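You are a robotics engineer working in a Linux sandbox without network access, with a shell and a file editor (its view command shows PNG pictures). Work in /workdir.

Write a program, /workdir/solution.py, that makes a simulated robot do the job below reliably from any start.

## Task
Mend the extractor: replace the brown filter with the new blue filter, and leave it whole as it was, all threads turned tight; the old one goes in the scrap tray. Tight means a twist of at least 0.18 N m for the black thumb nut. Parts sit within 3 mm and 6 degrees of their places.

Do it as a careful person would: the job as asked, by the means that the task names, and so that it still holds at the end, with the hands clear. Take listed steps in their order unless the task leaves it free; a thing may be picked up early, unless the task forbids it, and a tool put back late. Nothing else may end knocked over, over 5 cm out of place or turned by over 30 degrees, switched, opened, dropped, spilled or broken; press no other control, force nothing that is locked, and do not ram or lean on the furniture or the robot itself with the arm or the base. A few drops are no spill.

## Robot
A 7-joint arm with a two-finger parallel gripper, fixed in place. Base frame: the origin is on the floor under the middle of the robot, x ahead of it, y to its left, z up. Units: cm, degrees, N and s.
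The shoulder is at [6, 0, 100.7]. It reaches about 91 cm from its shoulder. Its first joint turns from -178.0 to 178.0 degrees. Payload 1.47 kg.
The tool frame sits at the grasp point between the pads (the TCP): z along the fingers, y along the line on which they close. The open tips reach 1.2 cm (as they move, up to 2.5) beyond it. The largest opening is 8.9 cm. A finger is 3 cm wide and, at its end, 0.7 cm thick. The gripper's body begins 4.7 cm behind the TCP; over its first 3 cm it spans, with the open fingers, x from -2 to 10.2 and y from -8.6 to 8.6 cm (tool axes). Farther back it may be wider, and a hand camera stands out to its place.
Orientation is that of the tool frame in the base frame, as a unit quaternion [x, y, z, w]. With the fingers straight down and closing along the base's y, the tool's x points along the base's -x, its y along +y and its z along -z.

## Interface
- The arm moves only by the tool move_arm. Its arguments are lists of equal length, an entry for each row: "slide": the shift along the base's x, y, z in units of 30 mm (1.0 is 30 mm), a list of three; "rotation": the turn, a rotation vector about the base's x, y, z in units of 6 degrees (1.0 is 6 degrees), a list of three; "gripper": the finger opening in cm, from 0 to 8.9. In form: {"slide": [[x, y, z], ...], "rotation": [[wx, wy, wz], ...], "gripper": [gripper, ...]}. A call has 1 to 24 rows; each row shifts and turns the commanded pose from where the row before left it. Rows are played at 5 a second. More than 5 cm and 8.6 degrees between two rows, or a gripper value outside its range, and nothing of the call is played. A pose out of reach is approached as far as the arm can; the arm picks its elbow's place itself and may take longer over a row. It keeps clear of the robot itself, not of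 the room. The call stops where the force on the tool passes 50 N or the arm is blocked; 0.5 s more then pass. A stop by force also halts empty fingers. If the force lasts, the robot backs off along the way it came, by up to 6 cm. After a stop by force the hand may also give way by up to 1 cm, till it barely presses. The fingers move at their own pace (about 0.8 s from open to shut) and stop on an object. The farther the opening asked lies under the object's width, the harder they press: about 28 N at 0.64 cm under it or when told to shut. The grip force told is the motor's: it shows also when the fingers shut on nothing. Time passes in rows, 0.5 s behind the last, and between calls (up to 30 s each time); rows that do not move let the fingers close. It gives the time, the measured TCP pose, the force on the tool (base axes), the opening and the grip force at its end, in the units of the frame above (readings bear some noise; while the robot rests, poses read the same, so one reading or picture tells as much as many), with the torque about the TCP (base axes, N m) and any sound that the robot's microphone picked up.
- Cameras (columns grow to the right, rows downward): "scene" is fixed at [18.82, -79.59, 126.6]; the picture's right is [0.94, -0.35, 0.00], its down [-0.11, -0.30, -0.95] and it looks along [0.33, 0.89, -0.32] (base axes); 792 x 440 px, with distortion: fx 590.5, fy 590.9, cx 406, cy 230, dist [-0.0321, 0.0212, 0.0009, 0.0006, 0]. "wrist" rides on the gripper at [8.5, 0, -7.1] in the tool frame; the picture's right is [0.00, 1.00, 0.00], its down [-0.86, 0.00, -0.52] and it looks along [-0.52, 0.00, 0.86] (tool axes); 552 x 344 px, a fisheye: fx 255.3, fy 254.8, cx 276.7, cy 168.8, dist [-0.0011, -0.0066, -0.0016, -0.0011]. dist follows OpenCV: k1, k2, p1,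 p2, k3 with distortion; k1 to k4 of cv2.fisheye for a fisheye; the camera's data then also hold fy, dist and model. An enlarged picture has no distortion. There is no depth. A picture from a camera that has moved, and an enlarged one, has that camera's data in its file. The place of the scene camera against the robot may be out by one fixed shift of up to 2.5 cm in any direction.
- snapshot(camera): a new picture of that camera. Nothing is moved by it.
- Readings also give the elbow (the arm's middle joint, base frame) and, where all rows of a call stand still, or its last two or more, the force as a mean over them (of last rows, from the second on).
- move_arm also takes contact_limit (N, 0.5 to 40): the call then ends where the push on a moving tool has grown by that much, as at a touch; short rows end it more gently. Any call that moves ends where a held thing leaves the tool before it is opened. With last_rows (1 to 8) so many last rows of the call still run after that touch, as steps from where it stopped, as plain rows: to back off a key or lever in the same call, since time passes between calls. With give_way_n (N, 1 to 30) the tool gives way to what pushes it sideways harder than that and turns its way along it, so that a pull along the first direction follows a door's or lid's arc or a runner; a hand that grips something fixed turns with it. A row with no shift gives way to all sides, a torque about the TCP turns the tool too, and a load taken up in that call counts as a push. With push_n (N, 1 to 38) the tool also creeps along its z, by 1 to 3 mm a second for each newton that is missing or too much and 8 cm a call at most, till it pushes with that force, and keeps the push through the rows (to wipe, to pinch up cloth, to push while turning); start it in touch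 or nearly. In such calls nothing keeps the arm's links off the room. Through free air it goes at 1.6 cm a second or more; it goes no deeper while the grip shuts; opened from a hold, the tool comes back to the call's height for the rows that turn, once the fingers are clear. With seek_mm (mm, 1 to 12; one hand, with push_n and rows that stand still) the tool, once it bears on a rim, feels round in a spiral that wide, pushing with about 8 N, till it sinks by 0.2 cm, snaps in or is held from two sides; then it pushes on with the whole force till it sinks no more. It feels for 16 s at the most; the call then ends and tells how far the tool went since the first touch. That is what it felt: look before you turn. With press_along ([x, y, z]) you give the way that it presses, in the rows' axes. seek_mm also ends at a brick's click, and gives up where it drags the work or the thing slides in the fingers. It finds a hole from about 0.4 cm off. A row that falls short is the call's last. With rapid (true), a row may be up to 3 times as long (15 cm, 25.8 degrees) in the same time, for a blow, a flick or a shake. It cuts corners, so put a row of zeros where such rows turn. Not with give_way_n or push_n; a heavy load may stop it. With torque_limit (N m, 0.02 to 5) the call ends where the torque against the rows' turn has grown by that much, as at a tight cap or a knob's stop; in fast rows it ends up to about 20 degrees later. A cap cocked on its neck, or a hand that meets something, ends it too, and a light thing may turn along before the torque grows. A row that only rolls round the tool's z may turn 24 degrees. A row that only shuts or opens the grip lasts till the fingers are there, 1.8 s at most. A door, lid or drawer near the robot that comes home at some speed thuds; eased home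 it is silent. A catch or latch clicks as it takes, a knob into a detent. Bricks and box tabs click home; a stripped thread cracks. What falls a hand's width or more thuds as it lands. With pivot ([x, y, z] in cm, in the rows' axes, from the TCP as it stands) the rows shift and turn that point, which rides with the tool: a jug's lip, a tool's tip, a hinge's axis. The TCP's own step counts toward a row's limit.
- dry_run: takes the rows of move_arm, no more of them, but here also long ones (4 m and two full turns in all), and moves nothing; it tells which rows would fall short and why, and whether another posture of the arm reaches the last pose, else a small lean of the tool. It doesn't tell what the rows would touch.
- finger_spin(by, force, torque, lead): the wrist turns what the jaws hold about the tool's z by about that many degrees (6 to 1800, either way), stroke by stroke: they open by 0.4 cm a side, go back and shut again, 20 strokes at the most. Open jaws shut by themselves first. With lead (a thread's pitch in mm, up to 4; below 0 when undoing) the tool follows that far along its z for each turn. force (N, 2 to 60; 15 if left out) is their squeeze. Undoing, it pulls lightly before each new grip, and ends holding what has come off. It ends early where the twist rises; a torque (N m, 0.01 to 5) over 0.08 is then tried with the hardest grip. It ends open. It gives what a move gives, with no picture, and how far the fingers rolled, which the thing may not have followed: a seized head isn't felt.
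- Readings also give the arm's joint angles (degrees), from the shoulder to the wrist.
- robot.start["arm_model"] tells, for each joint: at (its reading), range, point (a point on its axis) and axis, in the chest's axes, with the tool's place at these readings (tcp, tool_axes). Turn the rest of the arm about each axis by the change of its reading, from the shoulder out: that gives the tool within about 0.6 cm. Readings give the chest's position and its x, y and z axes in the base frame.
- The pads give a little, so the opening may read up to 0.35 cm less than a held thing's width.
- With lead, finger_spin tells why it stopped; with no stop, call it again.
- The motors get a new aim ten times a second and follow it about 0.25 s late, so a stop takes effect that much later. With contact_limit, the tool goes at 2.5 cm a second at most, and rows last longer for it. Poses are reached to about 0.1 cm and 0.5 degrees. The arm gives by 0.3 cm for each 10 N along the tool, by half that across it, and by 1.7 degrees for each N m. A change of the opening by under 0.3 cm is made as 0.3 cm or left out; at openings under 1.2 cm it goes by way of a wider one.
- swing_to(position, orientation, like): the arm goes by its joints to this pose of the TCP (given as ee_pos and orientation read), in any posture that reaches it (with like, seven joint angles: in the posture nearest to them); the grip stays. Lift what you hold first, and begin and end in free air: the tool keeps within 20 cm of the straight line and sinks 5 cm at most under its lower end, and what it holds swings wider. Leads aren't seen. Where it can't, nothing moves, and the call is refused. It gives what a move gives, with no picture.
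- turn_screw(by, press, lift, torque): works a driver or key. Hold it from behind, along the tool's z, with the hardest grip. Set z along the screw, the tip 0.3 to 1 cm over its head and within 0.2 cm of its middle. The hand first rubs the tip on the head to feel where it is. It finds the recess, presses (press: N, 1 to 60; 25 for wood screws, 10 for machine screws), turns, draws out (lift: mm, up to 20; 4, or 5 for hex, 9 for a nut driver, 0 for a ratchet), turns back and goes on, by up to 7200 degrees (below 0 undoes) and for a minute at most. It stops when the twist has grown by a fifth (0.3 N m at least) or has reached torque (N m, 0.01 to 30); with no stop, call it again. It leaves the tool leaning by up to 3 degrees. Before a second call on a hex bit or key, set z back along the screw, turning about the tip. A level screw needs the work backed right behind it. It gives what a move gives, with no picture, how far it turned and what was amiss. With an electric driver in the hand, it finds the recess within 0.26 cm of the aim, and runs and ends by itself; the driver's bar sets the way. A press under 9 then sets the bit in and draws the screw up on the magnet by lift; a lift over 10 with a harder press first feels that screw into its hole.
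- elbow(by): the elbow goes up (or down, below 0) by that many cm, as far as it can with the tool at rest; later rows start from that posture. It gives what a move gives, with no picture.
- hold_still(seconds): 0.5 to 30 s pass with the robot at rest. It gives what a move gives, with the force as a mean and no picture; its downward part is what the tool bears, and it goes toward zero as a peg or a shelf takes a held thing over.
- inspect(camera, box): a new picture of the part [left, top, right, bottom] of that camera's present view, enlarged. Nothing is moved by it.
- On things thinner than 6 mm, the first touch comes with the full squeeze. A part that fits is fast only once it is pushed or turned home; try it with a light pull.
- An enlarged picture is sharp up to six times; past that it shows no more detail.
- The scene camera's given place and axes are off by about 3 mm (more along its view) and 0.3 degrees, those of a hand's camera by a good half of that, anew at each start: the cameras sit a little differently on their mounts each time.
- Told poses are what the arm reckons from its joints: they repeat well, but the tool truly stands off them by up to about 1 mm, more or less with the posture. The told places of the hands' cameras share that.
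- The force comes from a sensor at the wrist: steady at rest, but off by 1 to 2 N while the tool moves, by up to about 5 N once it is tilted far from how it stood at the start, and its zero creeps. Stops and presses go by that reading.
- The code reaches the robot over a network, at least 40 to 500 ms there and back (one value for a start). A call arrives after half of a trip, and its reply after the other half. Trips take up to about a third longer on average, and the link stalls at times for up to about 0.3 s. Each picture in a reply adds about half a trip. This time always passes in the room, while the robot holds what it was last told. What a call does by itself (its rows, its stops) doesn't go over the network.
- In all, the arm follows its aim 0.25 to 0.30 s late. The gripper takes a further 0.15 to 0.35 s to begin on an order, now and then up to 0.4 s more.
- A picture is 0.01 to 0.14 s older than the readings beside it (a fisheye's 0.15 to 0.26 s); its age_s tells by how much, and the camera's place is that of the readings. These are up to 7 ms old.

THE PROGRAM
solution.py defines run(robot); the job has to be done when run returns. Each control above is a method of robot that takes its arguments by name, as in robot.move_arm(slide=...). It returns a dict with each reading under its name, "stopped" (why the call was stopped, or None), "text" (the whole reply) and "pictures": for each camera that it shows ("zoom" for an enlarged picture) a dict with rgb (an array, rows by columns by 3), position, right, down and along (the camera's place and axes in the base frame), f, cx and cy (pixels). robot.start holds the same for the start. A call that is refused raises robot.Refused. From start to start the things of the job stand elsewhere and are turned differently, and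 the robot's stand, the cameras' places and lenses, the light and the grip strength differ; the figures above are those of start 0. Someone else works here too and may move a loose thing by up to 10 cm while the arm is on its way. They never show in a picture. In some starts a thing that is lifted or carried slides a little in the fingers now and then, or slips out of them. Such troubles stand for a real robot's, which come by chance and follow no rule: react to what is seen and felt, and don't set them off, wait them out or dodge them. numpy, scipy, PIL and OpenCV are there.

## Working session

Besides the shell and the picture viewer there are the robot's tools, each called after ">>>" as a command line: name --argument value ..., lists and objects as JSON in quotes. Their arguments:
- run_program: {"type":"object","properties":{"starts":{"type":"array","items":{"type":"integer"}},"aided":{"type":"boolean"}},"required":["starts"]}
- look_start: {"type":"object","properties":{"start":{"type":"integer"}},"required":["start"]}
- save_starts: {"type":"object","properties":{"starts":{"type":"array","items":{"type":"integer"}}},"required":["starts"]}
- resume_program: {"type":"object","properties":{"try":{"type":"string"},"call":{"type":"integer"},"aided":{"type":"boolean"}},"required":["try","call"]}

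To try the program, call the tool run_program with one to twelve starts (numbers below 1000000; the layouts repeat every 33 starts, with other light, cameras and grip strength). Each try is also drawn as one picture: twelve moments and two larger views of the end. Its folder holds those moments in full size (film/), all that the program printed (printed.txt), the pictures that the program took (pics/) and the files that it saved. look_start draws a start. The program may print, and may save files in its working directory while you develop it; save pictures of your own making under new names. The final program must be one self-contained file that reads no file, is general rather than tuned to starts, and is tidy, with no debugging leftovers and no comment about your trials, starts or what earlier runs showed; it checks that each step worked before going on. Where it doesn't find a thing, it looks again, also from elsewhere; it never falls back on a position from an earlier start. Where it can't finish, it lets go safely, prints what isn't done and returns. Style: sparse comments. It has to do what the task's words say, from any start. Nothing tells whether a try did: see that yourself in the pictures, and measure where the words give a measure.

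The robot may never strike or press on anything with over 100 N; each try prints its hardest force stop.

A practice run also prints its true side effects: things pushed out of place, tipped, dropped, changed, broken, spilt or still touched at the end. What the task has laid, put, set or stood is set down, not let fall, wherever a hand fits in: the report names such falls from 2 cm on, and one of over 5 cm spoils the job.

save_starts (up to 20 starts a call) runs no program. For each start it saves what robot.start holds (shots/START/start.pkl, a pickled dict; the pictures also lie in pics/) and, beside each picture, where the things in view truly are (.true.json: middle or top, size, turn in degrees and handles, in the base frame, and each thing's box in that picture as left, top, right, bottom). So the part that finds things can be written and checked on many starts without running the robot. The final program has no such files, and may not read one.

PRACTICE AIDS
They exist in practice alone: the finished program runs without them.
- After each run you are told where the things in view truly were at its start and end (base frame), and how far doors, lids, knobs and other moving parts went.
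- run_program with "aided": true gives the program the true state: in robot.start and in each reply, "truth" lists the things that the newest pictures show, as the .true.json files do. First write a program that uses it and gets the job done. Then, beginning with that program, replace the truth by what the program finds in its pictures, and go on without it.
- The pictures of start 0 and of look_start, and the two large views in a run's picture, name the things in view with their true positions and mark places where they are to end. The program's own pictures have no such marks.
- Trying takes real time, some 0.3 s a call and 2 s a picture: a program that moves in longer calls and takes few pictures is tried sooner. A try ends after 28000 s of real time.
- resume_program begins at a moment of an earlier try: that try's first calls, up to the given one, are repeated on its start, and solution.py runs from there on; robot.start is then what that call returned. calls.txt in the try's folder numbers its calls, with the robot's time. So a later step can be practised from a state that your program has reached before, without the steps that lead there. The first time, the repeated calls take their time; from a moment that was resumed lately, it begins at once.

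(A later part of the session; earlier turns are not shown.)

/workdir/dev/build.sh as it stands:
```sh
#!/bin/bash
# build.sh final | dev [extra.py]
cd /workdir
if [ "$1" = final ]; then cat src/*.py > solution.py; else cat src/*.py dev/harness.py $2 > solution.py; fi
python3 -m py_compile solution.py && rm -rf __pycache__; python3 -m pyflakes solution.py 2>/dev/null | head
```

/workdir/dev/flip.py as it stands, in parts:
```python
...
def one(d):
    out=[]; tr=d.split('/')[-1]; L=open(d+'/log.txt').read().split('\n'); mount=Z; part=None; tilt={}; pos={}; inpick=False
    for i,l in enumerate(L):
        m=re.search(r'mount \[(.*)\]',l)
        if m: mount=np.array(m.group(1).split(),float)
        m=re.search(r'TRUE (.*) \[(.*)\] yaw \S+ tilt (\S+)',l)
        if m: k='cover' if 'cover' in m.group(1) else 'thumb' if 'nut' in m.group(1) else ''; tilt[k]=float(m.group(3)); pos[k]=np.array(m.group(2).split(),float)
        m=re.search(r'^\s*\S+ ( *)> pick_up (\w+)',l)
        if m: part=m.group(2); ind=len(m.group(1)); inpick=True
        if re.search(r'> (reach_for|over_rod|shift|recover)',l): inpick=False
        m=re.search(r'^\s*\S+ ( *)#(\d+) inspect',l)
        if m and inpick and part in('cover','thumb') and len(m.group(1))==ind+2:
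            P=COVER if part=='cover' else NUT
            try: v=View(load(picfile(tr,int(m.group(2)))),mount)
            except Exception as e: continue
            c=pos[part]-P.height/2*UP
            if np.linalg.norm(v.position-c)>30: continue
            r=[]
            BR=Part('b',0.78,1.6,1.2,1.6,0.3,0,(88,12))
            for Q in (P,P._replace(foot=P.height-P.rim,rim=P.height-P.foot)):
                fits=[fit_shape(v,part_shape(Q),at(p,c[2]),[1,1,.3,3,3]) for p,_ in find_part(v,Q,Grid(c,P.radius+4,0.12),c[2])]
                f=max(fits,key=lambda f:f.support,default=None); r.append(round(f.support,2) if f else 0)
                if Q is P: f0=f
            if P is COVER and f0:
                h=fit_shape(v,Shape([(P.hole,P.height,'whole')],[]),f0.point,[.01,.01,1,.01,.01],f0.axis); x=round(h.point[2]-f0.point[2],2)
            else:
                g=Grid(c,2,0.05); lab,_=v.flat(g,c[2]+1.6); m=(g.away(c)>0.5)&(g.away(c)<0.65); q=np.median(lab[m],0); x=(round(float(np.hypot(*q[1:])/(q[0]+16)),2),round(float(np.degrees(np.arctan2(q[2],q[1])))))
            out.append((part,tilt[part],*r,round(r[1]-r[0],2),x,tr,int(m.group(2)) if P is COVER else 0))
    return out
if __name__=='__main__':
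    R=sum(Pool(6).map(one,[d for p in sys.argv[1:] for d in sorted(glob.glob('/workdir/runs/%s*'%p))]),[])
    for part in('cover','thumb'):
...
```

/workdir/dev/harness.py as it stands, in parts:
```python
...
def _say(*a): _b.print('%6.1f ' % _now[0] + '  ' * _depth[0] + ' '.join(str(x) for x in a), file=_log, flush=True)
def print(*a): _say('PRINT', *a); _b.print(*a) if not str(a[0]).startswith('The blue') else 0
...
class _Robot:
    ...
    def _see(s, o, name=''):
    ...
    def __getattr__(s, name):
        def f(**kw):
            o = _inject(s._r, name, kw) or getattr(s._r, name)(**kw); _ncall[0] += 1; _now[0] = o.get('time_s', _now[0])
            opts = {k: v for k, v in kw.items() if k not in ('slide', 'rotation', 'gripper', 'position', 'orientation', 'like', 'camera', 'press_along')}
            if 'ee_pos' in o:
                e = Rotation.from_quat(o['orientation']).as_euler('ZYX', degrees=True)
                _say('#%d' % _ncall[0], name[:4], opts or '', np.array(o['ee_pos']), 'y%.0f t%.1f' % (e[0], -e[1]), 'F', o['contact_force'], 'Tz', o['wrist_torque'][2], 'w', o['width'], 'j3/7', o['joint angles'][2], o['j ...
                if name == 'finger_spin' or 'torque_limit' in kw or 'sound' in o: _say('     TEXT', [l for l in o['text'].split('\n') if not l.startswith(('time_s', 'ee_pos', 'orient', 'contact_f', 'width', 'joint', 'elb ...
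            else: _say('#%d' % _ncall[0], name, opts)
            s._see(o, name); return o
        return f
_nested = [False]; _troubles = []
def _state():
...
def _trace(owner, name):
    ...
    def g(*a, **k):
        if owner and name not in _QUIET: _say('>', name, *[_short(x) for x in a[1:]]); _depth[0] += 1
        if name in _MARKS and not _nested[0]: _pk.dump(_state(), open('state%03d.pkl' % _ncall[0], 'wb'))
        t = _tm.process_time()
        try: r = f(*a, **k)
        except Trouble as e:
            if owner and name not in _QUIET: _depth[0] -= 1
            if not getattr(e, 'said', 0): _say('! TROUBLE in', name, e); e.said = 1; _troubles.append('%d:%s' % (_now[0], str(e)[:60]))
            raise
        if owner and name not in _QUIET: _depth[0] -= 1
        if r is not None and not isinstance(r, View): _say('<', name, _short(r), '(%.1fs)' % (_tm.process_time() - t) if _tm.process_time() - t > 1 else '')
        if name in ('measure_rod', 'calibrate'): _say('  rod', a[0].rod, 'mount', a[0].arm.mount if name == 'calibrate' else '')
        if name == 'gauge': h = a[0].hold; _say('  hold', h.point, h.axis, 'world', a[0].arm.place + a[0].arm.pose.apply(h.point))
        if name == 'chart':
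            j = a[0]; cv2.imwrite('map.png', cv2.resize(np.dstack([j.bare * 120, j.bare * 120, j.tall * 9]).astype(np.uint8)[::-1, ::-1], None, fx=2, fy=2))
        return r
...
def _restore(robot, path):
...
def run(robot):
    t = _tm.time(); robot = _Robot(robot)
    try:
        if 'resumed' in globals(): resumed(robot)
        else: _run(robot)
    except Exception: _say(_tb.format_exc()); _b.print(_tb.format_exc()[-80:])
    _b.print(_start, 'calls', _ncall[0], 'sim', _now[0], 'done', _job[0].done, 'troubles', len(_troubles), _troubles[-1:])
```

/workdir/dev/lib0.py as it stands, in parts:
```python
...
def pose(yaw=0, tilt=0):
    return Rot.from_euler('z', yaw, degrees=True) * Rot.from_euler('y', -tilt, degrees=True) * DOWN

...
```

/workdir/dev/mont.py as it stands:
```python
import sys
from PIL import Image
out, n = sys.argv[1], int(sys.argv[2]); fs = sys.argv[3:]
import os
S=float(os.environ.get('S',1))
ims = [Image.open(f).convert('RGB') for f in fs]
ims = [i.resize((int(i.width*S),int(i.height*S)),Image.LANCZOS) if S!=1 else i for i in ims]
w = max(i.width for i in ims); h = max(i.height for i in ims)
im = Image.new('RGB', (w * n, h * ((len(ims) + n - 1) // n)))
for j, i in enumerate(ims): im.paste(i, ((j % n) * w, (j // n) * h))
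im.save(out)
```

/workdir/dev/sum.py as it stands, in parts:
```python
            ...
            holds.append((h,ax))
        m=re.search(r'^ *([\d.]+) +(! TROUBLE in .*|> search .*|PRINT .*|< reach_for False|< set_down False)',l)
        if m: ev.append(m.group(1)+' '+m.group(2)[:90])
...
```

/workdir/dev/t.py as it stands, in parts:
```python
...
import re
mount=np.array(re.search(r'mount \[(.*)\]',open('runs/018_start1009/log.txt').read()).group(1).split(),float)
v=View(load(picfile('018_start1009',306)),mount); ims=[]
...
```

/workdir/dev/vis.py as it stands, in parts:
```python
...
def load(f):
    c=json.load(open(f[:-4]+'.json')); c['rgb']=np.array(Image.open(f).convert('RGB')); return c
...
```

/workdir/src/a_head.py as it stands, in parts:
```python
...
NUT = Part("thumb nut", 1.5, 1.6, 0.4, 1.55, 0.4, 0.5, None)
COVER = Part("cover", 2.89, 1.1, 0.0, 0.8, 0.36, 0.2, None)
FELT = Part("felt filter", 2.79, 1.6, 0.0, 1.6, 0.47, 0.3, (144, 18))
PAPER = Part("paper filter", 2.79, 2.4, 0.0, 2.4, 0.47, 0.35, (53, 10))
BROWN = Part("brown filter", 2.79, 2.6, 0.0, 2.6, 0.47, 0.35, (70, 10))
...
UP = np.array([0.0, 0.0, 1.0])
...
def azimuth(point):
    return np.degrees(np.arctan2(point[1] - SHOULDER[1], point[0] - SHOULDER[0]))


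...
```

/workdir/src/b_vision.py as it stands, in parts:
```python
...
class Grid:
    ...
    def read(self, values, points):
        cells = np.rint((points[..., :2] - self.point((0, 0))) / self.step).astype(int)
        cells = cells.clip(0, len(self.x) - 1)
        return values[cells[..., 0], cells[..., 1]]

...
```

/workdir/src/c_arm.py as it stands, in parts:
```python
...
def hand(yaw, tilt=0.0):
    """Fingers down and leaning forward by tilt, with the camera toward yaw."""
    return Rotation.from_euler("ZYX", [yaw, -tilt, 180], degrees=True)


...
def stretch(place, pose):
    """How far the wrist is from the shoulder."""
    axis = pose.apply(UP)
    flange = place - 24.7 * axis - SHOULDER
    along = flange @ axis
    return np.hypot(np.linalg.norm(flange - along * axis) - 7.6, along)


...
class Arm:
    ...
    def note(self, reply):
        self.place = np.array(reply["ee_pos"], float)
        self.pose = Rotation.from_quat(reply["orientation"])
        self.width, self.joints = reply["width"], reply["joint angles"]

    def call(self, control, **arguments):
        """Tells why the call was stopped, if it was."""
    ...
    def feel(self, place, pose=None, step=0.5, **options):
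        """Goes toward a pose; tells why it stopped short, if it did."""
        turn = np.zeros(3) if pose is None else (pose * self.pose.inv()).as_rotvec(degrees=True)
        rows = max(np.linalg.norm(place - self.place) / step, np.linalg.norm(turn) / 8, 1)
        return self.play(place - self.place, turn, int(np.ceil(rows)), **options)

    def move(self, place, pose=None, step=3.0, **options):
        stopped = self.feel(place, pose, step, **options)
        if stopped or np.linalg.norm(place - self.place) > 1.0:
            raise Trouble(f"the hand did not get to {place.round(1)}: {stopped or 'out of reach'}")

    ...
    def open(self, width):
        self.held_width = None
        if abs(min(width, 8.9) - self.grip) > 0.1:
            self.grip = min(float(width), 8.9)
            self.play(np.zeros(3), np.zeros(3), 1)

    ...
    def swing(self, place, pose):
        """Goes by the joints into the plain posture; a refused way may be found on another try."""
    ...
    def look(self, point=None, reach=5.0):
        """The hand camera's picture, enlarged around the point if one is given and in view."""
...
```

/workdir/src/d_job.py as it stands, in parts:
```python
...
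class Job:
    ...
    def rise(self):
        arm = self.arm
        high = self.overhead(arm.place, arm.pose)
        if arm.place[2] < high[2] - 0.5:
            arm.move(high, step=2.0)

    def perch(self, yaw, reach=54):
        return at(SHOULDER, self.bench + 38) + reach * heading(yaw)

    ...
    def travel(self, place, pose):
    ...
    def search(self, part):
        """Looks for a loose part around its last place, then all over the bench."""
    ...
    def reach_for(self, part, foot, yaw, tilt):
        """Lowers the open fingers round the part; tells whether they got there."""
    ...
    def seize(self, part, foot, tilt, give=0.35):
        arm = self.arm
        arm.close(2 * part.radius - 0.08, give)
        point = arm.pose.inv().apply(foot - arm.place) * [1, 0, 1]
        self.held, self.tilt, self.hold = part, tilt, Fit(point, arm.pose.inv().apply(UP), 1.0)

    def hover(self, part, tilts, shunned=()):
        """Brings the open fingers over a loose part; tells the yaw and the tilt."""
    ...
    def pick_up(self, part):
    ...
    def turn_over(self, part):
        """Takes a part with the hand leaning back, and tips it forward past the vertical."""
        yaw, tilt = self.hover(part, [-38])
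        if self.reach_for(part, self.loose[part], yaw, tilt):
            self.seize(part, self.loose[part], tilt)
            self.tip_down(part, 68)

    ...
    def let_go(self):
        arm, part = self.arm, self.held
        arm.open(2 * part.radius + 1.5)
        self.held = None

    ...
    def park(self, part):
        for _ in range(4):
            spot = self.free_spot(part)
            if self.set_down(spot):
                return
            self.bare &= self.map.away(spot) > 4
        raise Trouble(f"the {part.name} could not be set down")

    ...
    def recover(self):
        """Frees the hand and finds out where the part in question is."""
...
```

```bash
cd /workdir && cat > dev/stage.py <<'EOF'
# stage.py PREFIX : what came of each tipping
import sys,glob,re
for d in sorted(glob.glob('/workdir/runs/%s*'%sys.argv[1])):
    L=open(d+'/log.txt').read().split('\n'); print('==',d.split('/')[-1]); out=[]
    for i,l in enumerate(L):
        if 'STAGE' in l or 'INJECT' in l: out.append('\n  '+re.sub(' +',' ',l.strip())[:60])
        elif 'TROUBLE' in l: out.append('! '+l.split('TROUBLE in ')[1][:50])
        elif re.search('> (turn_over|lay_flat|search)',l): out.append(l.split()[0][:-2]+':'+l.split('> ')[1].split()[0]+'('+l.split('> ')[1].split()[1]+')')
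        elif '> tip_down' in l:
            key=l.split('tip_down ')[1].split()[0]; j=next((k for k in range(i,len(L)) if '> pick_up '+key in L[k] or '> search '+key in L[k] or '> hover '+key in L[k] or 'TROUBLE' in L[k]),len(L))
            t=[x for x in L[i:j+8] if 'TRUE' in x and key in x.split('TRUE')[1].split('[')[0]]
            out.append('tip%s->%s'%(l.split()[-1],t[-1].split()[-1] if t else '?'))
    print(' '.join(out))
EOF
python3 dev/stage.py 020
```

```text
== 020_start3000

  237.2 STAGE flip thumb nut 237:turn_over(thumb) tip68->0 
  311.1 STAGE flip cover 311:turn_over(cover) tip68->180 
  411.6 STAGE edge paper filter tip55->90 
  449.4 STAGE edge blue filter tip55->90 553:search(blue) 557:lay_flat(blue) tip60->180 640:search(paper) 644:lay_flat(paper) tip60->180 765:turn_over(cover) tip68->0
== 020_start3001

  245.6 STAGE flip thumb nut 245:turn_over(thumb) tip68->0 
  314.4 STAGE flip cover 314:turn_over(cover) tip68->180 
  383.6 STAGE edge felt filter tip55->90 
  483.5 STAGE rim ! check_scrapped the brown filter is not in the scra 502:search(brown) 504:lay_flat(brown) tip0->0 673:search(felt) 677:lay_flat(felt) tip60->180 754:turn_over(cover) tip68->0 841:search(thumb)
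== 020_start3002

  245.8 STAGE flip thumb nut 245:turn_over(thumb) tip68->0 
  311.9 STAGE flip cover 311:turn_over(cover) tip68->180 
  407.8 STAGE edge paper filter tip55->90 
  467.6 STAGE rim ! check_scrapped the brown filter is not in the scra 485:search(brown) 486:lay_flat(brown) 491:lay_flat(brown) tip0->0 617:search(paper) 623:lay_flat(paper) tip60->180 734:turn_over(cover) tip68->0 ! measure_rod the part slipped out of the fingers 791:search(cover) 832:search(thumb)
== 020_start3003

  240.0 STAGE flip thumb nut 240:turn_over(thumb) tip68->0 
  320.3 STAGE flip cover 320:turn_over(cover) tip68->180 
  407.2 STAGE edge felt filter tip55->90 
  485.5 STAGE edge blue filter tip55->90 585:search(blue) 590:lay_flat(blue) tip60->180 729:search(felt) 734:lay_flat(felt) tip60->180 822:turn_over(cover) tip68->0 915:search(thumb)
```

```bash
cd /workdir && for s in 3000 3001; do awk '/STAGE flip thumb/{f=1} f{print} /> shift cover/{if(f)exit}' runs/020_start$s/log.txt | cut -c1-150 | grep -v "best_hand\|free_spot"; grep "TRUE black" runs/020_start$s/log.txt | sed -n '8,16p' | cut -c1-100; done
```

```text
 237.2   STAGE flip thumb nut
 237.2   > turn_over thumb nut
 237.2     > hover thumb nut [-38]
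 238.3       #40 move  [37.13 30.63 81.52] y44 t-0.1 F [0.2, 0.1, -0.1] Tz -0.01 w 4.51 j3/7 17.0 3.7 
 240.5       #41 move  [37.13 30.64 94.11] y44 t-0.1 F [0.0, 0.3, -0.2] Tz 0.0 w 4.51 j3/7 17.5 -0.7 
 242.3       #42 move  [37.   30.54 93.99] y35 t-38.2 F [-0.7, 1.5, 0.2] Tz 0.13 w 4.51 j3/7 16.6 11.5 
 243.9       #43 move  [36.97 30.56 87.13] y35 t-38.0 F [-0.7, 1.4, 0.6] Tz 0.14 w 4.51 j3/7 16.1 11.2 
 247.0       #44 move {'contact_limit': 6} [36.96 30.57 81.49] y34 t-37.9 F [-0.6, 1.4, 0.6] Tz 0.13 w 4.51 j3/7 15.4 11.8 
 247.0     < hover [34.60 -38] 
 247.0     > reach_for thumb nut [36.99 30.56 74.02] 34.60 -38
 248.1       #45 move  [36.99 30.6  81.53] y35 t-38.3 F [-1.0, 1.5, 0.4] Tz 0.16 w 4.51 j3/7 15.5 11.3 
 250.7       #46 move {'contact_limit': 3.5} [37.03 30.58 77.38] y35 t-38.3 F [-0.7, 1.7, 0.1] Tz 0.15 w 4.51 j3/7 14.8 11.3 
 250.7     < reach_for True 
 252.5     #47 move  [37.03 30.58 77.38] y35 t-38.3 F [-0.8, 1.6, 0.2] Tz 0.16 w 2.95 j3/7 14.8 11.3 
 252.5     > tip_down thumb nut 68
 253.9       #48 move  [37.05 30.58 81.37] y35 t-38.3 F [-1.0, 1.6, 0.1] Tz 0.16 w 2.95 j3/7 15.4 11.3 
 253.9             TRUE black thumb nut [37.1 30.6 78.8] yaw 118.0 tilt 0
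 256.2       #49 move  [37.01 30.55 94.13] y35 t-38.1 F [-0.7, 1.6, 0.0] Tz 0.15 w 2.95 j3/7 16.6 11.5 
 256.2             TRUE black thumb nut [37.1 30.6 91.5] yaw 118.0 tilt 0
 259.8       #50 move  [36.98 30.57 94.1 ] y5 t67.7 F [0.2, 0.8, 0.1] Tz -0.08 w 2.95 j3/7 66.2 138.6 
 259.8             TRUE black thumb nut [39.4 30.7 94.9] yaw 97.0 tilt 106
 259.8       > straighten
 262.1         #51 move  [ 44.5   37.92 112.12] y44 t30.4 F [0.4, -0.9, 0.0] Tz 0.09 w 2.95 j3/7 -7.1 1.4 
 262.1               TRUE black thumb nut [ 46.2  39.6 111.2] yaw 132.0 tilt 69
 263.1         #52 swin  [ 44.44  37.89 112.08] y44 t30.0 F [0.4, -0.7, -0.2] Tz 0.08 w 2.95 j3/7 0.5 0.3 
 263.1               TRUE black thumb nut [ 46.2  39.6 111.2] yaw 132.0 tilt 68
 265.7       #53 move  [36.96 30.5  94.07] y6 t68.0 F [0.8, 0.7, 0.1] Tz -0.06 w 2.95 j3/7 45.5 139.3 
 265.7             TRUE black thumb nut [39.4 30.6 94.8] yaw 97.0 tilt 106
 267.4       #54 move  [37.05 30.56 87.14] y4 t67.9 F [0.3, 0.7, -0.1] Tz -0.06 w 2.95 j3/7 50.6 152.9 
 267.4             TRUE black thumb nut [39.4 30.7 87.9] yaw 97.0 tilt 106
 270.2       #55 move {'contact_limit': 6} [37.  30.5 82. ] y5 t67.9 F [0.2, 0.9, 0.2] Tz -0.09 w 2.95 j3/7 47.9 158.2 
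 270.2             TRUE black thumb nut [39.4 30.6 82.7] yaw 97.0 tilt 106
 275.2       #56 move {'contact_limit': 3} [36.97 30.46 76.39] y5 t67.9 F [0.1, 0.0, 1.5] Tz -0.03 w 2.95 j3/7 41.6 163.2 STOP row 22: contact
 275.2             TRUE black thumb nut [39.3 30.5 77.2] yaw 97.0 tilt 106
 276.6       #57 move  [36.97 30.46 76.39] y5 t67.9 F [0.6, 0.5, 0.3] Tz -0.04 w 4.51 j3/7 41.6 163.2 
 276.6             TRUE black thumb nut [40.9 29.8 74.8] yaw -13.0 tilt 0
 278.2       #58 move  [36.96 30.45 82.39] y4 t68.0 F [0.4, 0.8, 0.2] Tz -0.09 w 4.51 j3/7 48.1 157.9 
 278.2 > shift cover _park2
 223.2             TRUE black thumb nut [42.8 47.  91.4] yaw 142.0 tilt 0
 225.2             TRUE black thumb nut [37.  30.5 91.4] yaw 118.0 tilt 0
 226.9             TRUE black thumb nut [37.  30.6 84.4] yaw 118.0 tilt 0
 229.9             TRUE black thumb nut [37.1 30.6 78.9] yaw 118.0 tilt 0
 232.3             TRUE black thumb nut [37.1 30.5 75.6] yaw 118.0 tilt 0
 234.3             TRUE black thumb nut [37.1 30.6 74.8] yaw 118.0 tilt 0
 253.9             TRUE black thumb nut [37.1 30.6 78.8] yaw 118.0 tilt 0
 256.2             TRUE black thumb nut [37.1 30.6 91.5] yaw 118.0 tilt 0
 259.8             TRUE black thumb nut [39.4 30.7 94.9] yaw 97.0 tilt 106
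 245.6   STAGE flip thumb nut
 245.6   > turn_over thumb nut
 245.6     > hover thumb nut [-38]
 246.7       #39 move  [53.5  29.5  81.34] y32 t-0.0 F [0.0, 0.1, -0.3] Tz 0.0 w 4.53 j3/7 3.7 1.7 
 248.9       #40 move  [53.43 29.44 94.21] y32 t-0.0 F [0.2, 0.1, -0.2] Tz 0.0 w 4.53 j3/7 4.6 1.1 
 251.1       #41 move  [53.38 29.47 92.34] y2 t-37.8 F [0.3, -0.3, 0.0] Tz -0.03 w 4.53 j3/7 6.6 29.8 
 252.6       #42 move  [53.68 29.67 87.13] y2 t-38.0 F [0.4, 0.0, -0.3] Tz -0.01 w 4.53 j3/7 10.7 28.0 
 255.6       #43 move {'contact_limit': 6} [53.63 29.5  81.62] y2 t-38.3 F [0.0, -0.3, -0.1] Tz -0.03 w 4.53 j3/7 10.3 25.9 
 255.6     < hover [1.85 -38] 
 255.6     > reach_for thumb nut [53.53 29.53 74.09] 1.85 -38
 256.6       #44 move  [53.52 29.54 81.6 ] y1 t-37.9 F [0.4, -0.5, -0.1] Tz -0.05 w 4.53 j3/7 10.1 26.4 
 259.3       #45 move {'contact_limit': 3.5} [53.51 29.49 77.44] y1 t-37.9 F [0.3, 0.2, -0.1] Tz 0.02 w 4.53 j3/7 9.8 25.3 
 259.3     < reach_for True 
 261.1     #46 move  [53.51 29.48 77.45] y1 t-37.9 F [0.5, 0.3, -0.1] Tz 0.02 w 2.88 j3/7 9.8 25.3 
 261.1     > tip_down thumb nut 68
 262.5       #47 move  [53.46 29.54 81.42] y1 t-37.9 F [0.6, 0.2, -0.2] Tz 0.01 w 2.88 j3/7 10.1 26.3 
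 262.5             TRUE black thumb nut [53.5 29.5 78.8] yaw -103.0 tilt 0
 264.8       #48 move  [53.42 29.47 92.46] y1 t-37.9 F [0.4, -0.2, -0.3] Tz -0.02 w 2.88 j3/7 11.2 31.2 
 264.8             TRUE black thumb nut [53.5 29.5 89.8] yaw -103.0 tilt 0
 269.0       #49 move  [53.59 29.52 94.13] y31 t65.6 F [1.0, -0.3, -0.1] Tz 0.11 w 2.88 j3/7 -24.8 9.7 
 269.0             TRUE black thumb nut [55.8 30.8 94.8] yaw -55.0 tilt 104
 270.7       #50 move  [53.51 29.54 87.12] y31 t68.1 F [1.2, -0.2, 0.3] Tz 0.13 w 2.88 j3/7 -21.3 13.2 
 270.7             TRUE black thumb nut [55.7 30.8 87.9] yaw -55.0 tilt 106
 273.5       #51 move {'contact_limit': 6} [53.51 29.48 82.13] y32 t68.1 F [1.1, 0.2, 0.0] Tz 0.07 w 2.88 j3/7 -19.0 14.0 
 273.5             TRUE black thumb nut [55.7 30.8 82.9] yaw -54.0 tilt 106
 278.6       #52 move {'contact_limit': 3} [53.56 29.48 76.29] y32 t68.1 F [0.7, -0.8, 0.9] Tz 0.14 w 2.88 j3/7 -16.2 14.4 STOP row 22: contact
 278.6             TRUE black thumb nut [55.7 30.8 77.1] yaw -54.0 tilt 106
 280.1       #53 move  [53.56 29.48 76.29] y32 t68.1 F [1.1, -0.5, 0.2] Tz 0.15 w 4.53 j3/7 -16.2 14.4 
 280.1             TRUE black thumb nut [57.9 32.4 74.8] yaw -89.0 tilt 0
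 281.7       #54 move  [53.49 29.46 82.26] y32 t68.1 F [1.0, -0.7, 0.1] Tz 0.17 w 4.53 j3/7 -17.8 13.0 
 281.7 > shift cover _park2
 233.7             TRUE black thumb nut [53.4 29.5 91.7] yaw -103.0 tilt 1
 235.3             TRUE black thumb nut [53.5 29.6 84.7] yaw -104.0 tilt 1
 238.5             TRUE black thumb nut [53.6 29.5 78.8] yaw -103.0 tilt 1
 240.9             TRUE black thumb nut [53.4 29.5 75.6] yaw -103.0 tilt 1
 242.8             TRUE black thumb nut [53.5 29.5 74.8] yaw -103.0 tilt 1
 244.2             TRUE black thumb nut [53.5 29.5 74.8] yaw -103.0 tilt 0
 262.5             TRUE black thumb nut [53.5 29.5 78.8] yaw -103.0 tilt 0
 264.8             TRUE black thumb nut [53.5 29.5 89.8] yaw -103.0 tilt 0
 269.0             TRUE black thumb nut [55.8 30.8 94.8] yaw -55.0 tilt 104
```

```bash
cd /workdir && ls runs/020_start3001/*.pkl | head -3; grep -n "STAGE flip thumb" -B3 -A4 runs/020_start3001/log.txt | cut -c1-120; sed -n 36,42p runs/020_start3001/calls.txt; cat > dev/r2.py <<'EOF'

def resumed(robot):
    j = _restore(robot, '/workdir/runs/020_start3001/state%03d.pkl' % STATE); arm = j.arm
    j.stack = [BROWN, PAPER, FELT, COVER]; j.loose[NUT] = np.array([53.5, 29.5, 74.0]); j.held = None; j.part = NUT; arm.held_width = None; arm.grip = arm.width
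    for k in range(14):
        try:
            _say('STAGE flip nut', k); j.hover(NUT, [0]); fit = j.spot(arm.look(j.loose[NUT], 6), NUT, j.loose[NUT], 4, 0.45)
            if fit and _truth['black thumb nut'][1] < 20:
                j.loose[NUT] = fit.point
                yaw, tilt = j.hover(NUT, [-38]); j.reach_for(NUT, j.loose[NUT], yaw, tilt); j.seize(NUT, j.loose[NUT], tilt); arm.move(arm.place + 4 * UP)
                spot = np.array([62, 25, 74.0]); j.travel(spot + (7 + k % 3) * UP, hand(azimuth(spot), 84)); j.let_go(); arm.move(arm.place + 6 * UP); j.loose[NUT] = spot
                j.search(NUT); _say('STAGE result', _truth['black thumb nut'])
            if _truth['black thumb nut'][1] > 20 or not fit: j.pick_up(NUT); _say('STAGE picked', _truth['black thumb nut']); j.park(NUT)
        except Trouble as e: j.recover()
EOF
ls runs/020_start3001/ | grep state | head -2
```

```text
runs/020_start3001/state017.pkl
runs/020_start3001/state054.pkl
runs/020_start3001/state091.pkl
107- 244.2             TRUE black thumb nut [53.5 29.5 74.8] yaw -103.0 tilt 0
108- 245.6       #38 move  [53.5  29.5  81.37] y32 t-0.0 F [0.1, 0.1, -0.4] Tz 0.0 w 4.53 j3/7 3.8 1.7 
109- 245.6     < set_down True 
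110: 245.6   STAGE flip thumb nut
111- 245.6   > turn_over thumb nut
112- 245.6     > hover thumb nut [-38]
113- 245.6       < best_hand [1.85 -38] 
114- 246.7       #39 move  [53.5  29.5  81.34] y32 t-0.0 F [0.0, 0.1, -0.3] Tz 0.0 w 4.53 j3/7 3.7 1.7 
36 242.8 s move_arm
37 244.2 s move_arm
38 245.6 s move_arm
39 246.7 s move_arm
40 248.9 s move_arm
41 251.1 s move_arm
42 252.6 s move_arm
state017.pkl
state054.pkl
```

```bash
cd /workdir && sed -i 's/% STATE/% 17/' dev/r2.py && dev/build.sh dev dev/r2.py
```

```text
(no output)
```

>>> resume_program --try "020_start3001" --call 38 --aided true

```text
start 3001: the program ran to its end; ended at 1014 s after 418 calls; force stops 0; side effects: none; picture: runs/021_start3001/film.png
truly, at the start (base frame, cm): white fume extractor middle [58.2, 45.5, 81.3], turned -97.0 degrees; blue filter middle [63.4, 63.1, 75.7], turned -59.0 degrees; pleated paper filter middle [58.2, 45.5, 83.4], turned -97.0 degrees; green felt filter middle [58.2, 45.5, 85.4], turned -97.0 degrees; grey filter cover middle [58.2, 45.5, 86.7], turned -97.0 degrees; black thumb nut middle [58.2, 45.5, 88.1], turned -97.0 degrees; brown filter middle [58.2, 45.5, 80.9], turned -97.0 degrees; scrap tray top [59.1, 13.2, 74.4], turned -88.0 degrees
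truly, at the end (base frame, cm): white fume extractor middle [58.2, 45.5, 81.3], turned -97.0 degrees; blue filter middle [63.4, 63.1, 75.7], turned -59.0 degrees; pleated paper filter middle [58.2, 45.5, 83.4], turned -97.0 degrees; green felt filter middle [58.2, 45.5, 85.4], turned -97.0 degrees; grey filter cover middle [58.2, 45.5, 86.7], turned -97.0 degrees; black thumb nut middle [58.6, 22.9, 74.8], turned -148.0 degrees; brown filter middle [58.2, 45.5, 80.9], turned -97.0 degrees; scrap tray top [59.1, 12.9, 74.4], turned -87.0 degrees; scrap tray middle [59.1, 12.9, 75.2], turned -87.0 degrees
3001 calls 427 sim 1013.1 done False troubles 2 ['655:the arm could not swing into its plain posture']
```

```bash
cd /workdir && grep "STAGE result\|STAGE picked\|TROUBLE\|> turn_over\|> lay_flat" runs/021_start3001/log.txt | cut -c1-120; grep -n "TROUBLE" -B6 runs/021_start3001/log.txt | cut -c1-190 | head -30; grep -i "refus" runs/021_start3001/*.txt | head -5 | cut -c1-300
```

```text
 402.4   > lay_flat thumb nut [64.4 25.2]
 438.6 STAGE result (array([54.5, 30. , 74.8]), 180)
 449.5   > turn_over thumb nut
 505.8 STAGE picked (array([53.9, 29.4, 78.8]), 0)
 537.8 ! TROUBLE in straighten the arm could not swing into its plain posture
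 655.9 ! TROUBLE in straighten the arm could not swing into its plain posture
 843.8 STAGE result (array([58.6, 22.9, 74.8]), 0)
387- 535.8       TRUE black thumb nut [53.3 29.4 89.7] yaw -179.0 tilt 1
388- 536.9 #173 move  [54.18 29.35 92.67] y3 t-31.1 F [0.2, 0.1, -0.3] Tz 0.0 w 2.99 j3/7 -25.8 29.5 
389- 536.9       TRUE black thumb nut [54.5 29.5 90. ] yaw -179.0 tilt 8
390- 536.9 > straighten
391- 537.8   #174 move  [54.3  29.34 92.79] y4 t-30.3 F [0.2, -0.2, 0.2] Tz -0.01 w 2.99 j3/7 -26.0 29.0 
392- 537.8         TRUE black thumb nut [54.7 29.5 90.1] yaw -178.0 tilt 8
393: 537.8 ! TROUBLE in straighten the arm could not swing into its plain posture
--
522- 653.5       TRUE black thumb nut [53.4 29.3 89.7] yaw -179.0 tilt 0
523- 654.6 #231 move  [54.17 29.27 92.65] y4 t-31.2 F [0.3, 0.0, -0.1] Tz -0.02 w 2.99 j3/7 -10.9 29.1 
524- 654.6       TRUE black thumb nut [54.5 29.4 90. ] yaw -179.0 tilt 7
525- 654.6 > straighten
526- 655.9   #232 move  [54.25 29.3  92.83] y4 t-30.8 F [0.5, 0.1, -0.1] Tz -0.02 w 2.99 j3/7 -10.8 29.2 
527- 655.9         TRUE black thumb nut [54.6 29.4 90.2] yaw -179.0 tilt 7
528: 655.9 ! TROUBLE in straighten the arm could not swing into its plain posture
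```

```bash
cd /workdir && sed -n 378,400p runs/021_start3001/log.txt | cut -c1-150; grep -n " 53[5-9]\.[0-9] s" runs/021_start3001/calls.txt; cat > dev/r3.py <<'EOF'

def resumed(robot):
    robot.start = {**robot.hold_still(seconds=0.5), 'pictures': robot.snapshot(camera='wrist')['pictures']}
    j = Job(robot); arm = j.arm; arm.grip = 0.0
    _b.print(arm.joints, stretch(arm.place, arm.pose))
    o = robot.move_arm(slide=[[0, 0, 0]] * 3, rotation=[[0, -1, 0]] * 3, gripper=[0.0] * 3); _b.print(o['text'][:900])
    try: arm.call('swing_to', position=j.perch(31).tolist(), orientation=hand(31, 30).as_quat().tolist(), like=[31, 0, 0, 100, 0, 60, 0])
    except Trouble as e: _b.print(e)
EOF
dev/build.sh dev dev/r3.py
```

```text
 526.2 > reach_for thumb nut [53.5  29.52 74.09] 1.86 -38
 527.2   #168 move  [53.5  29.56 81.53] y2 t-38.4 F [0.5, 0.1, 0.0] Tz 0.0 w 4.81 j3/7 17.9 28.9 
 529.9   #169 move {'contact_limit': 3.5} [53.52 29.57 77.5 ] y2 t-38.4 F [0.1, -0.6, 0.2] Tz -0.06 w 4.81 j3/7 17.3 27.8 
 529.9 < reach_for True 
 531.7 #170 move  [53.53 29.57 77.53] y2 t-38.4 F [0.4, -0.5, 0.8] Tz -0.04 w 2.99 j3/7 17.3 27.8 
 531.7       TRUE black thumb nut [53.5 29.6 74.8] yaw -179.0 tilt 1
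 532.9 #171 move  [53.54 29.57 81.47] y2 t-38.4 F [0.4, 0.2, -0.7] Tz 0.01 w 2.99 j3/7 17.6 28.7 
 532.9       TRUE black thumb nut [53.5 29.6 78.8] yaw -179.0 tilt 1
 535.8 #172 move  [53.3  29.42 92.44] y2 t-38.2 F [0.6, -0.3, -0.1] Tz -0.04 w 2.99 j3/7 -7.5 26.9 
 535.8       TRUE black thumb nut [53.3 29.4 89.7] yaw -179.0 tilt 1
 536.9 #173 move  [54.18 29.35 92.67] y3 t-31.1 F [0.2, 0.1, -0.3] Tz 0.0 w 2.99 j3/7 -25.8 29.5 
 536.9       TRUE black thumb nut [54.5 29.5 90. ] yaw -179.0 tilt 8
 536.9 > straighten
 537.8   #174 move  [54.3  29.34 92.79] y4 t-30.3 F [0.2, -0.2, 0.2] Tz -0.01 w 2.99 j3/7 -26.0 29.0 
 537.8         TRUE black thumb nut [54.7 29.5 90.1] yaw -178.0 tilt 8
 537.8 ! TROUBLE in straighten the arm could not swing into its plain posture
 537.8 > recover
 537.8   > park thumb nut
 537.8     < free_spot [53.5  29.5  74.13] 
 537.8     > set_down [53.5  29.5  74.13]
 537.8       < best_hand [1.84 -38] 
 539.6       #175 move  [53.43 29.51 87.18] y2 t-38.1 F [0.7, 0.0, 0.1] Tz -0.01 w 2.99 j3/7 -25.1 28.5 
 539.6             TRUE black thumb nut [53.5 29.5 84.5] yaw -180.0 tilt 1
193:193 535.8 s move_arm
194:194 536.9 s move_arm
195:195 537.8 s move_arm
196:196 539.6 s move_arm
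```

>>> resume_program --try "021_start3001" --call 195

```text
start 3001: the program ran to its end; ended at 547 s after 4 calls; force stops 0; side effects: none; picture: runs/022_start3001/film.png
truly, at the start (base frame, cm): white fume extractor middle [58.2, 45.5, 81.3], turned -97.0 degrees; blue filter middle [63.4, 63.1, 75.7], turned -59.0 degrees; pleated paper filter middle [58.2, 45.5, 83.4], turned -97.0 degrees; green felt filter middle [58.2, 45.5, 85.4], turned -97.0 degrees; grey filter cover middle [58.2, 45.5, 86.7], turned -97.0 degrees; black thumb nut middle [58.2, 45.5, 88.1], turned -97.0 degrees; brown filter middle [58.2, 45.5, 80.9], turned -97.0 degrees; scrap tray top [59.1, 13.2, 74.4], turned -88.0 degrees
truly, at the end (base frame, cm): white fume extractor middle [58.2, 45.5, 81.3], turned -97.0 degrees; blue filter middle [63.4, 63.1, 75.7], turned -59.0 degrees; pleated paper filter middle [58.2, 45.5, 83.4], turned -97.0 degrees; green felt filter middle [58.2, 45.5, 85.4], turned -97.0 degrees; grey filter cover middle [58.2, 45.5, 86.7], turned -97.0 degrees; black thumb nut middle [50.0, 20.7, 74.8], turned -49.0 degrees; brown filter middle [58.2, 45.5, 80.9], turned -97.0 degrees; scrap tray top [59.1, 13.2, 74.4], turned -88.0 degrees; scrap tray middle [59.1, 13.2, 75.2], turned -88.0 degrees
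[53.3, 103.2, -94.2, 92.1, 63.5, -94.7, 72.6] 40.85777803356265
time_s: 542.9
ee_pos: [59.67, 23.57, 113.01]
orientation: [0.09, 0.297, 0.921, -0.238]
contact_force: [1.8, -1.4, -0.4]
wrist_torque: [-0.12, -0.28, 0.19]
width: 0.0
finger_force: 20.8
joint angles: [37.2, 108.4, -108.9, 64.6, 81.2, -94.9, 52.5]
elbow: [31.61, 13.2, 93.0]
joints allow a turn about the tool's z of: [120.0, -220.0]
chest position: [0.01, 0.0, 100.71]
chest axes: [[1.0, 0.0, 0.0], [0.0, 1.0, 0.0], [0.0, 0.0, 1.0]]
hardest press of base, trunk or arm so far: 52 N
stops so far: 2
3001 calls 4 sim 547.4 done False troubles 0 []
```

```bash
cd /workdir && grep -l "hardest press" runs/*/log.txt | wc -l; for f in $(grep -l "hardest press" runs/*/log.txt); do echo $f $(grep -o "hardest press[^']*" $f | tail -1); done | tail -30; grep "TEXT" runs/020_start3000/log.txt | tail -1 | cut -c1-600
```

```text
1
runs/020_start3003/log.txt hardest press of base, trunk or arm so far: 71 N
1060.0            TEXT ['mean force: [-0.44, 0.14, 0.38]', 'wrist_torque: [-0.05, -0.07, 0.01]', 'finger_force: 0.0', 'fingers rolled: 1.0', 'strokes: 2', 'stopped: the twist at the wrist rose to the torque asked for']
```

```bash
cd /workdir && grep -n "hardest press" runs/020_start3003/log.txt | cut -c1-30; awk '/> tip_down/{f=1;print} f&&/#[0-9]+ /{print} /> (shift|hover|search)/{f=0}' runs/020_start3003/log.txt | grep "tip_down\|t[5-6][0-9]\." | cut -c1-150 | awk '/tip_down/||/contact_limit/||/STOP/'; python3 - <<'EOF'
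s=open('/workdir/dev/harness.py').read()
s=s.replace("            s._see(o, name); return o\n","""            for l in o.get('text', '').split('\\n'):
                if l.startswith('hardest') and l not in _pressed: _pressed.append(l); _say('PRESS', l, o.get('joint angles'), o.get('elbow'))
            s._see(o, name); return o
""").replace("_nested = [False];","_pressed = []; _nested = [False];").replace("'troubles', len(_troubles), _troubles[-1:])","'troubles', len(_troubles), _troubles[-1:], *_pressed[-1:])")
open('/workdir/dev/harness.py','w').write(s)
EOF
```

```text
1032:1015.0            TEXT ['
1036:1078.5            TEXT ['
1040:1138.3            TEXT ['
1043:1151.3            TEXT ['
 259.5     > tip_down thumb nut 68
 273.9       #53 move {'contact_limit': 6} [54.49 43.01 82.08] y41 t68.4 F [0.2, 0.3, -0.1] Tz -0.01 w 3.0 j3/7 -24.6 21.4 
 280.2       #54 move {'contact_limit': 3} [54.57 43.01 77.47] y41 t68.7 F [0.2, 0.4, -0.1] Tz -0.03 w 3.0 j3/7 -22.1 20.7 STOP row 24: the arm was bl
 341.0     > tip_down cover 68
 360.6       #94 move {'contact_limit': 6} [41.05 18.46 82.15] y-22 t67.9 F [-0.2, 0.2, 0.3] Tz -0.01 w 5.8 j3/7 104.3 156.8 
 365.7       #95 move {'contact_limit': 3} [41.02 18.47 76.24] y-22 t68.0 F [-0.1, 0.0, 1.6] Tz 0.01 w 5.8 j3/7 117.2 167.2 STOP row 22: contact
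 425.7   > tip_down felt filter 55
 438.1     #129 move {'contact_limit': 6} [68.99 -6.95 82.05] y-7 t54.9 F [-0.1, 0.1, 0.5] Tz -0.01 w 5.47 j3/7 -23.0 22.0 
 443.0     #130 move {'contact_limit': 3} [69.02 -6.99 76.76] y-7 t55.0 F [-0.5, 0.2, 1.0] Tz 0.0 w 5.47 j3/7 -21.3 21.7 STOP row 21: contact
 503.8   > tip_down blue filter 55
 519.9     #166 move {'contact_limit': 6} [ 67.39 -19.44  81.99] y-28 t55.1 F [-0.3, 0.1, 0.3] Tz 0.02 w 5.56 j3/7 2.8 154.5 
 524.9     #167 move {'contact_limit': 3} [ 67.52 -19.43  76.53] y-28 t55.1 F [-0.7, 0.3, 1.0] Tz -0.01 w 5.56 j3/7 11.9 152.9 STOP row 21: contact
 606.2         > tip_down blue filter 60
 624.7           #217 move {'contact_limit': 6} [ 67.53 -19.51  82.08] y-38 t60.2 F [-0.3, 0.0, 0.4] Tz 0.03 w 5.45 j3/7 5.4 148.8 
 629.6           #218 move {'contact_limit': 3} [ 67.63 -19.5   76.82] y-38 t60.2 F [-0.4, 0.0, 1.0] Tz 0.06 w 5.45 j3/7 6.8 153.7 STOP row 21: contac
 750.6         > tip_down felt filter 60
 762.1           #292 move {'contact_limit': 6} [68.98 -6.99 82.04] y-6 t59.8 F [-0.1, 0.0, 0.5] Tz 0.02 w 5.47 j3/7 -13.7 11.4 
 767.2           #293 move {'contact_limit': 3} [68.99 -6.93 76.4 ] y-6 t59.8 F [-0.3, 0.3, 0.9] Tz 0.01 w 5.47 j3/7 -12.5 11.5 STOP row 22: contact
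 839.6       > tip_down cover 68
 859.0         #339 move {'contact_limit': 6} [41.06 18.47 82.12] y-23 t68.0 F [-0.4, 0.0, 0.3] Tz 0.03 w 5.75 j3/7 105.2 157.8 
 864.2         #340 move {'contact_limit': 3} [41.06 18.5  76.43] y-23 t68.1 F [-0.5, 0.3, 1.3] Tz 0.05 w 5.75 j3/7 117.7 167.9 STOP row 22: contact
```

```bash
cd /workdir && ls runs/020_start3003/film/ | head -14 | tr '\n' ' '; awk '/259.5     > tip_down/{f=1} f{print} /> shift cover/{if(f)exit}' runs/020_start3003/log.txt | grep "#" | cut -c1-200; S=0.75 python3 dev/mont.py v/a.png 2 runs/020_start3003/pics/000_scene.png $(ls runs/020_start3003/film/* | sed -n '4p')
```

```text
00_0s.png 01_26s.png 02_108s.png 03_244s.png 04_307s.png 05_361s.png 06_450s.png 07_525s.png 08_650s.png 09_802s.png 10_942s.png 11_1162s.png  261.1       #48 move  [54.53 43.15 81.45] y-38 t-37.9 F [0.5, 0.0, -0.3] Tz 0.04 w 3.0 j3/7 22.2 64.7 
 263.5       #49 move  [54.61 43.12 94.08] y-38 t-37.9 F [0.4, 0.2, -0.2] Tz 0.04 w 3.0 j3/7 23.1 71.7 
 267.8       #50 move  [54.36 43.01 94.01] y43 t67.9 F [0.3, 0.3, 0.0] Tz -0.01 w 3.0 j3/7 -54.0 41.3 
 269.2       #51 elbo {'by': 10} [54.4  42.96 94.05] y43 t67.9 F [0.3, 0.2, 0.1] Tz 0.0 w 3.0 j3/7 -29.1 18.8 
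 271.0       #52 move  [54.49 42.98 87.02] y41 t67.7 F [0.0, 0.3, 0.0] Tz -0.03 w 3.0 j3/7 -25.7 20.4 
 273.9       #53 move {'contact_limit': 6} [54.49 43.01 82.08] y41 t68.4 F [0.2, 0.3, -0.1] Tz -0.01 w 3.0 j3/7 -24.6 21.4 
 280.2       #54 move {'contact_limit': 3} [54.57 43.01 77.47] y41 t68.7 F [0.2, 0.4, -0.1] Tz -0.03 w 3.0 j3/7 -22.1 20.7 STOP row 24: the arm was blocked (hand on something outside)
 282.0       #55 move  [54.58 43.02 77.48] y41 t68.7 F [0.1, 0.5, 0.2] Tz -0.04 w 4.48 j3/7 -22.1 20.7 
 283.7       #56 move  [54.6  42.97 83.49] y41 t68.7 F [0.2, 0.3, 0.4] Tz -0.01 w 4.48 j3/7 -23.4 19.7 
```

View /workdir/v/a.png

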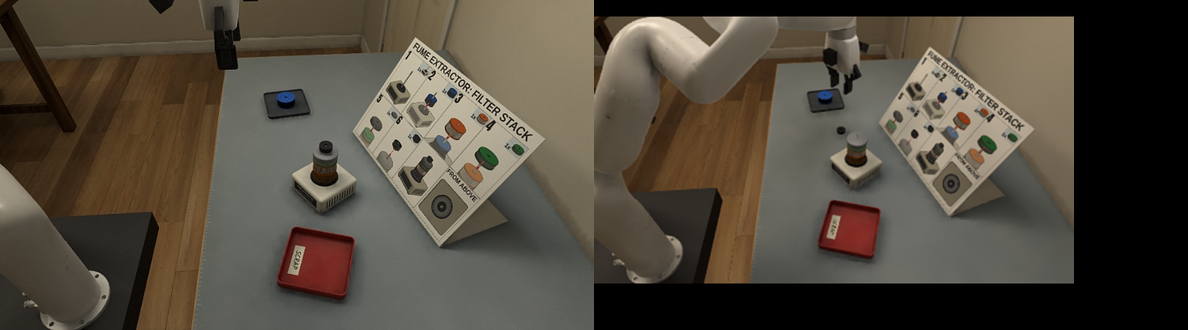

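```bash
cd /workdir && python3 -c "
import pickle,glob,numpy as np
np.set_printoptions(precision=1,suppress=True)
d=pickle.load(open('shots/0/start.pkl','rb')); m=d['arm_model']
for k in range(7): print(k+1,m['at'][k],np.array(m['point'][k]),np.array(m['axis'][k]))
print(m['tcp'],np.array(m['tool_axes']))"; S=1 python3 dev/mont.py v/a.png 2 runs/020_start3003/film/05_361s.png runs/020_start3003/film/07_525s.png
```

```text
1 66.54 [6. 0. 0.] [0. 0. 1.]
2 -8.11 [6. 0. 0.] [-0.9  0.4  0. ]
3 0.82 [ 4.3 -3.8 29. ] [-0.1 -0.1  1. ]
4 98.81 [ 6.3  1.  29.8] [-0.9  0.4 -0. ]
5 0.1 [19.6 32.7 37.1] [ 0.4  0.9 -0. ]
6 89.28 [19.6 32.7 37.1] [-0.9  0.4 -0. ]
7 -112.7 [22.5 39.7 27.4] [ 0.  0. -1.]
[22.5, 39.73, 12.4] [[-1. -0. -0.]
 [-0.  1.  0.]
 [ 0.  0. -1.]]
```

View /workdir/v/a.png

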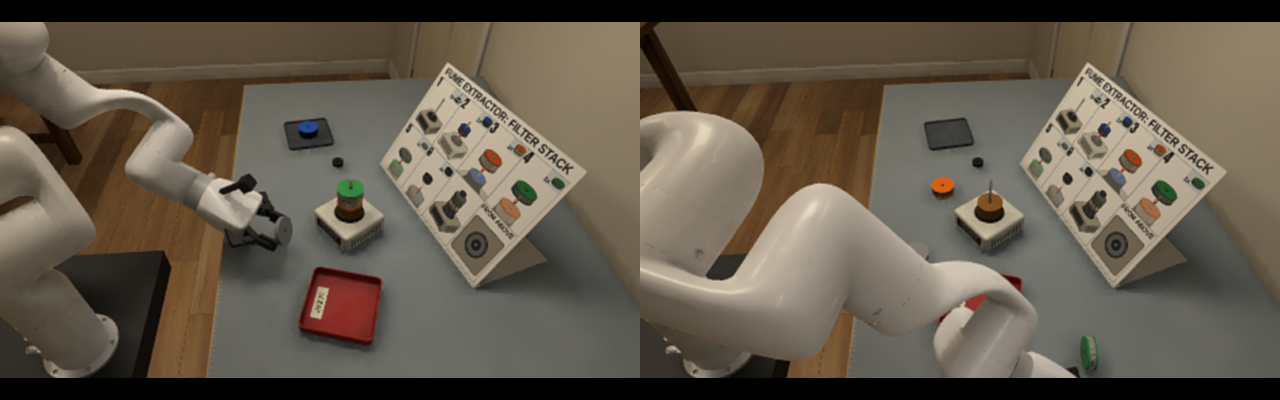

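```bash
cd /workdir && cat > dev/r3.py <<'EOF'

def resumed(robot):
    j = Job(robot); arm = j.arm; j.rod = np.array([58.2, 45.5, 74])
    arm.swing(j.perch(31), hand(31, 30))
    arm.move(np.array([53.5, 29.5, 94.]), hand(32, 0)); arm.feel(np.array([53.5, 29.5, 92.4]), hand(2, -38), step=3); arm.move(np.array([53.5, 29.5, 84.]), hand(2, -38)); j.rise()
    _b.print(arm.joints, stretch(arm.place, arm.pose))
    turn = (hand(24, 84) * arm.pose.inv()).as_rotvec(degrees=True); sh = np.array([62, 25, 94]) - arm.place
    kw = dict(slide=[(sh / 48).tolist()] * 16, rotation=[(turn / 96).tolist()] * 16, gripper=[8.8] * 16)
    _b.print(robot._r.dry_run(**kw)['text'][:500])
    o = robot.move_arm(**kw); arm.note(o); _b.print([l for l in o['text'].split('\n') if not l.startswith(('chest', 'contact_f', 'wrist_t', 'finger', 'width', 'orient'))])
    try: arm.call('swing_to', position=j.perch(31).tolist(), orientation=hand(31, 30).as_quat().tolist(), like=[31, 0, 0, 100, 0, 60, 0])
    except Trouble as e: _b.print(e)
EOF
dev/build.sh dev dev/r3.py
```

```text
(no output)
```

>>> resume_program --try "020_start3001" --call 0

```text
refused: call: 1 to 396 in that try
```

>>> resume_program --try "020_start3001" --call 1

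```text
start 3001: the program crashed; ended at 3 s after 0 calls; force stops 0; side effects: none; picture: runs/023_start3001/film.png
truly, at the start (base frame, cm): white fume extractor middle [58.2, 45.5, 81.3], turned -97.0 degrees; blue filter middle [63.4, 63.1, 75.7], turned -59.0 degrees; pleated paper filter middle [58.2, 45.5, 83.4], turned -97.0 degrees; green felt filter middle [58.2, 45.5, 85.4], turned -97.0 degrees; grey filter cover middle [58.2, 45.5, 86.7], turned -97.0 degrees; black thumb nut middle [58.2, 45.5, 88.1], turned -97.0 degrees; brown filter middle [58.2, 45.5, 80.9], turned -97.0 degrees; scrap tray top [59.1, 13.2, 74.4], turned -88.0 degrees
truly, at the end (base frame, cm): white fume extractor middle [58.2, 45.5, 81.3], turned -97.0 degrees; blue filter middle [63.4, 63.1, 75.7], turned -59.0 degrees; pleated paper filter middle [58.2, 45.5, 83.4], turned -97.0 degrees; green felt filter middle [58.2, 45.5, 85.4], turned -97.0 degrees; grey filter cover middle [58.2, 45.5, 86.7], turned -97.0 degrees; black thumb nut middle [58.2, 45.5, 88.1], turned -97.0 degrees; brown filter middle [58.2, 45.5, 80.9], turned -97.0 degrees; scrap tray top [59.1, 13.2, 74.4], turned -88.0 degrees
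e, self.pose
                ~~~~~~~~~~~~~~~~~~~~~~~^^^^^^^^^
KeyError: 'wrist'

Traceback (most recent call last):
  File "solution.py", line 1366, in run
    _b.print(_start, 'calls', _ncall[0], 'sim', _now[0], 'done', _job[0].done, 'troubles', len(_troubles), _troubles[-1:], *_pressed[-1:])
                                                                 ^^^^^^^^^^^^
AttributeError: 'NoneType' object has no attribute 'done'
```

```bash
cd /workdir && sed -i "s/^    j = Job(robot); arm = j.arm; j.rod/    robot.start = {**robot.hold_still(seconds=0.5), 'pictures': robot.snapshot(camera='wrist')['pictures']}\n    j = Job(robot); arm = j.arm; j.rod/" dev/r3.py && dev/build.sh dev dev/r3.py
```

```text
(no output)
```

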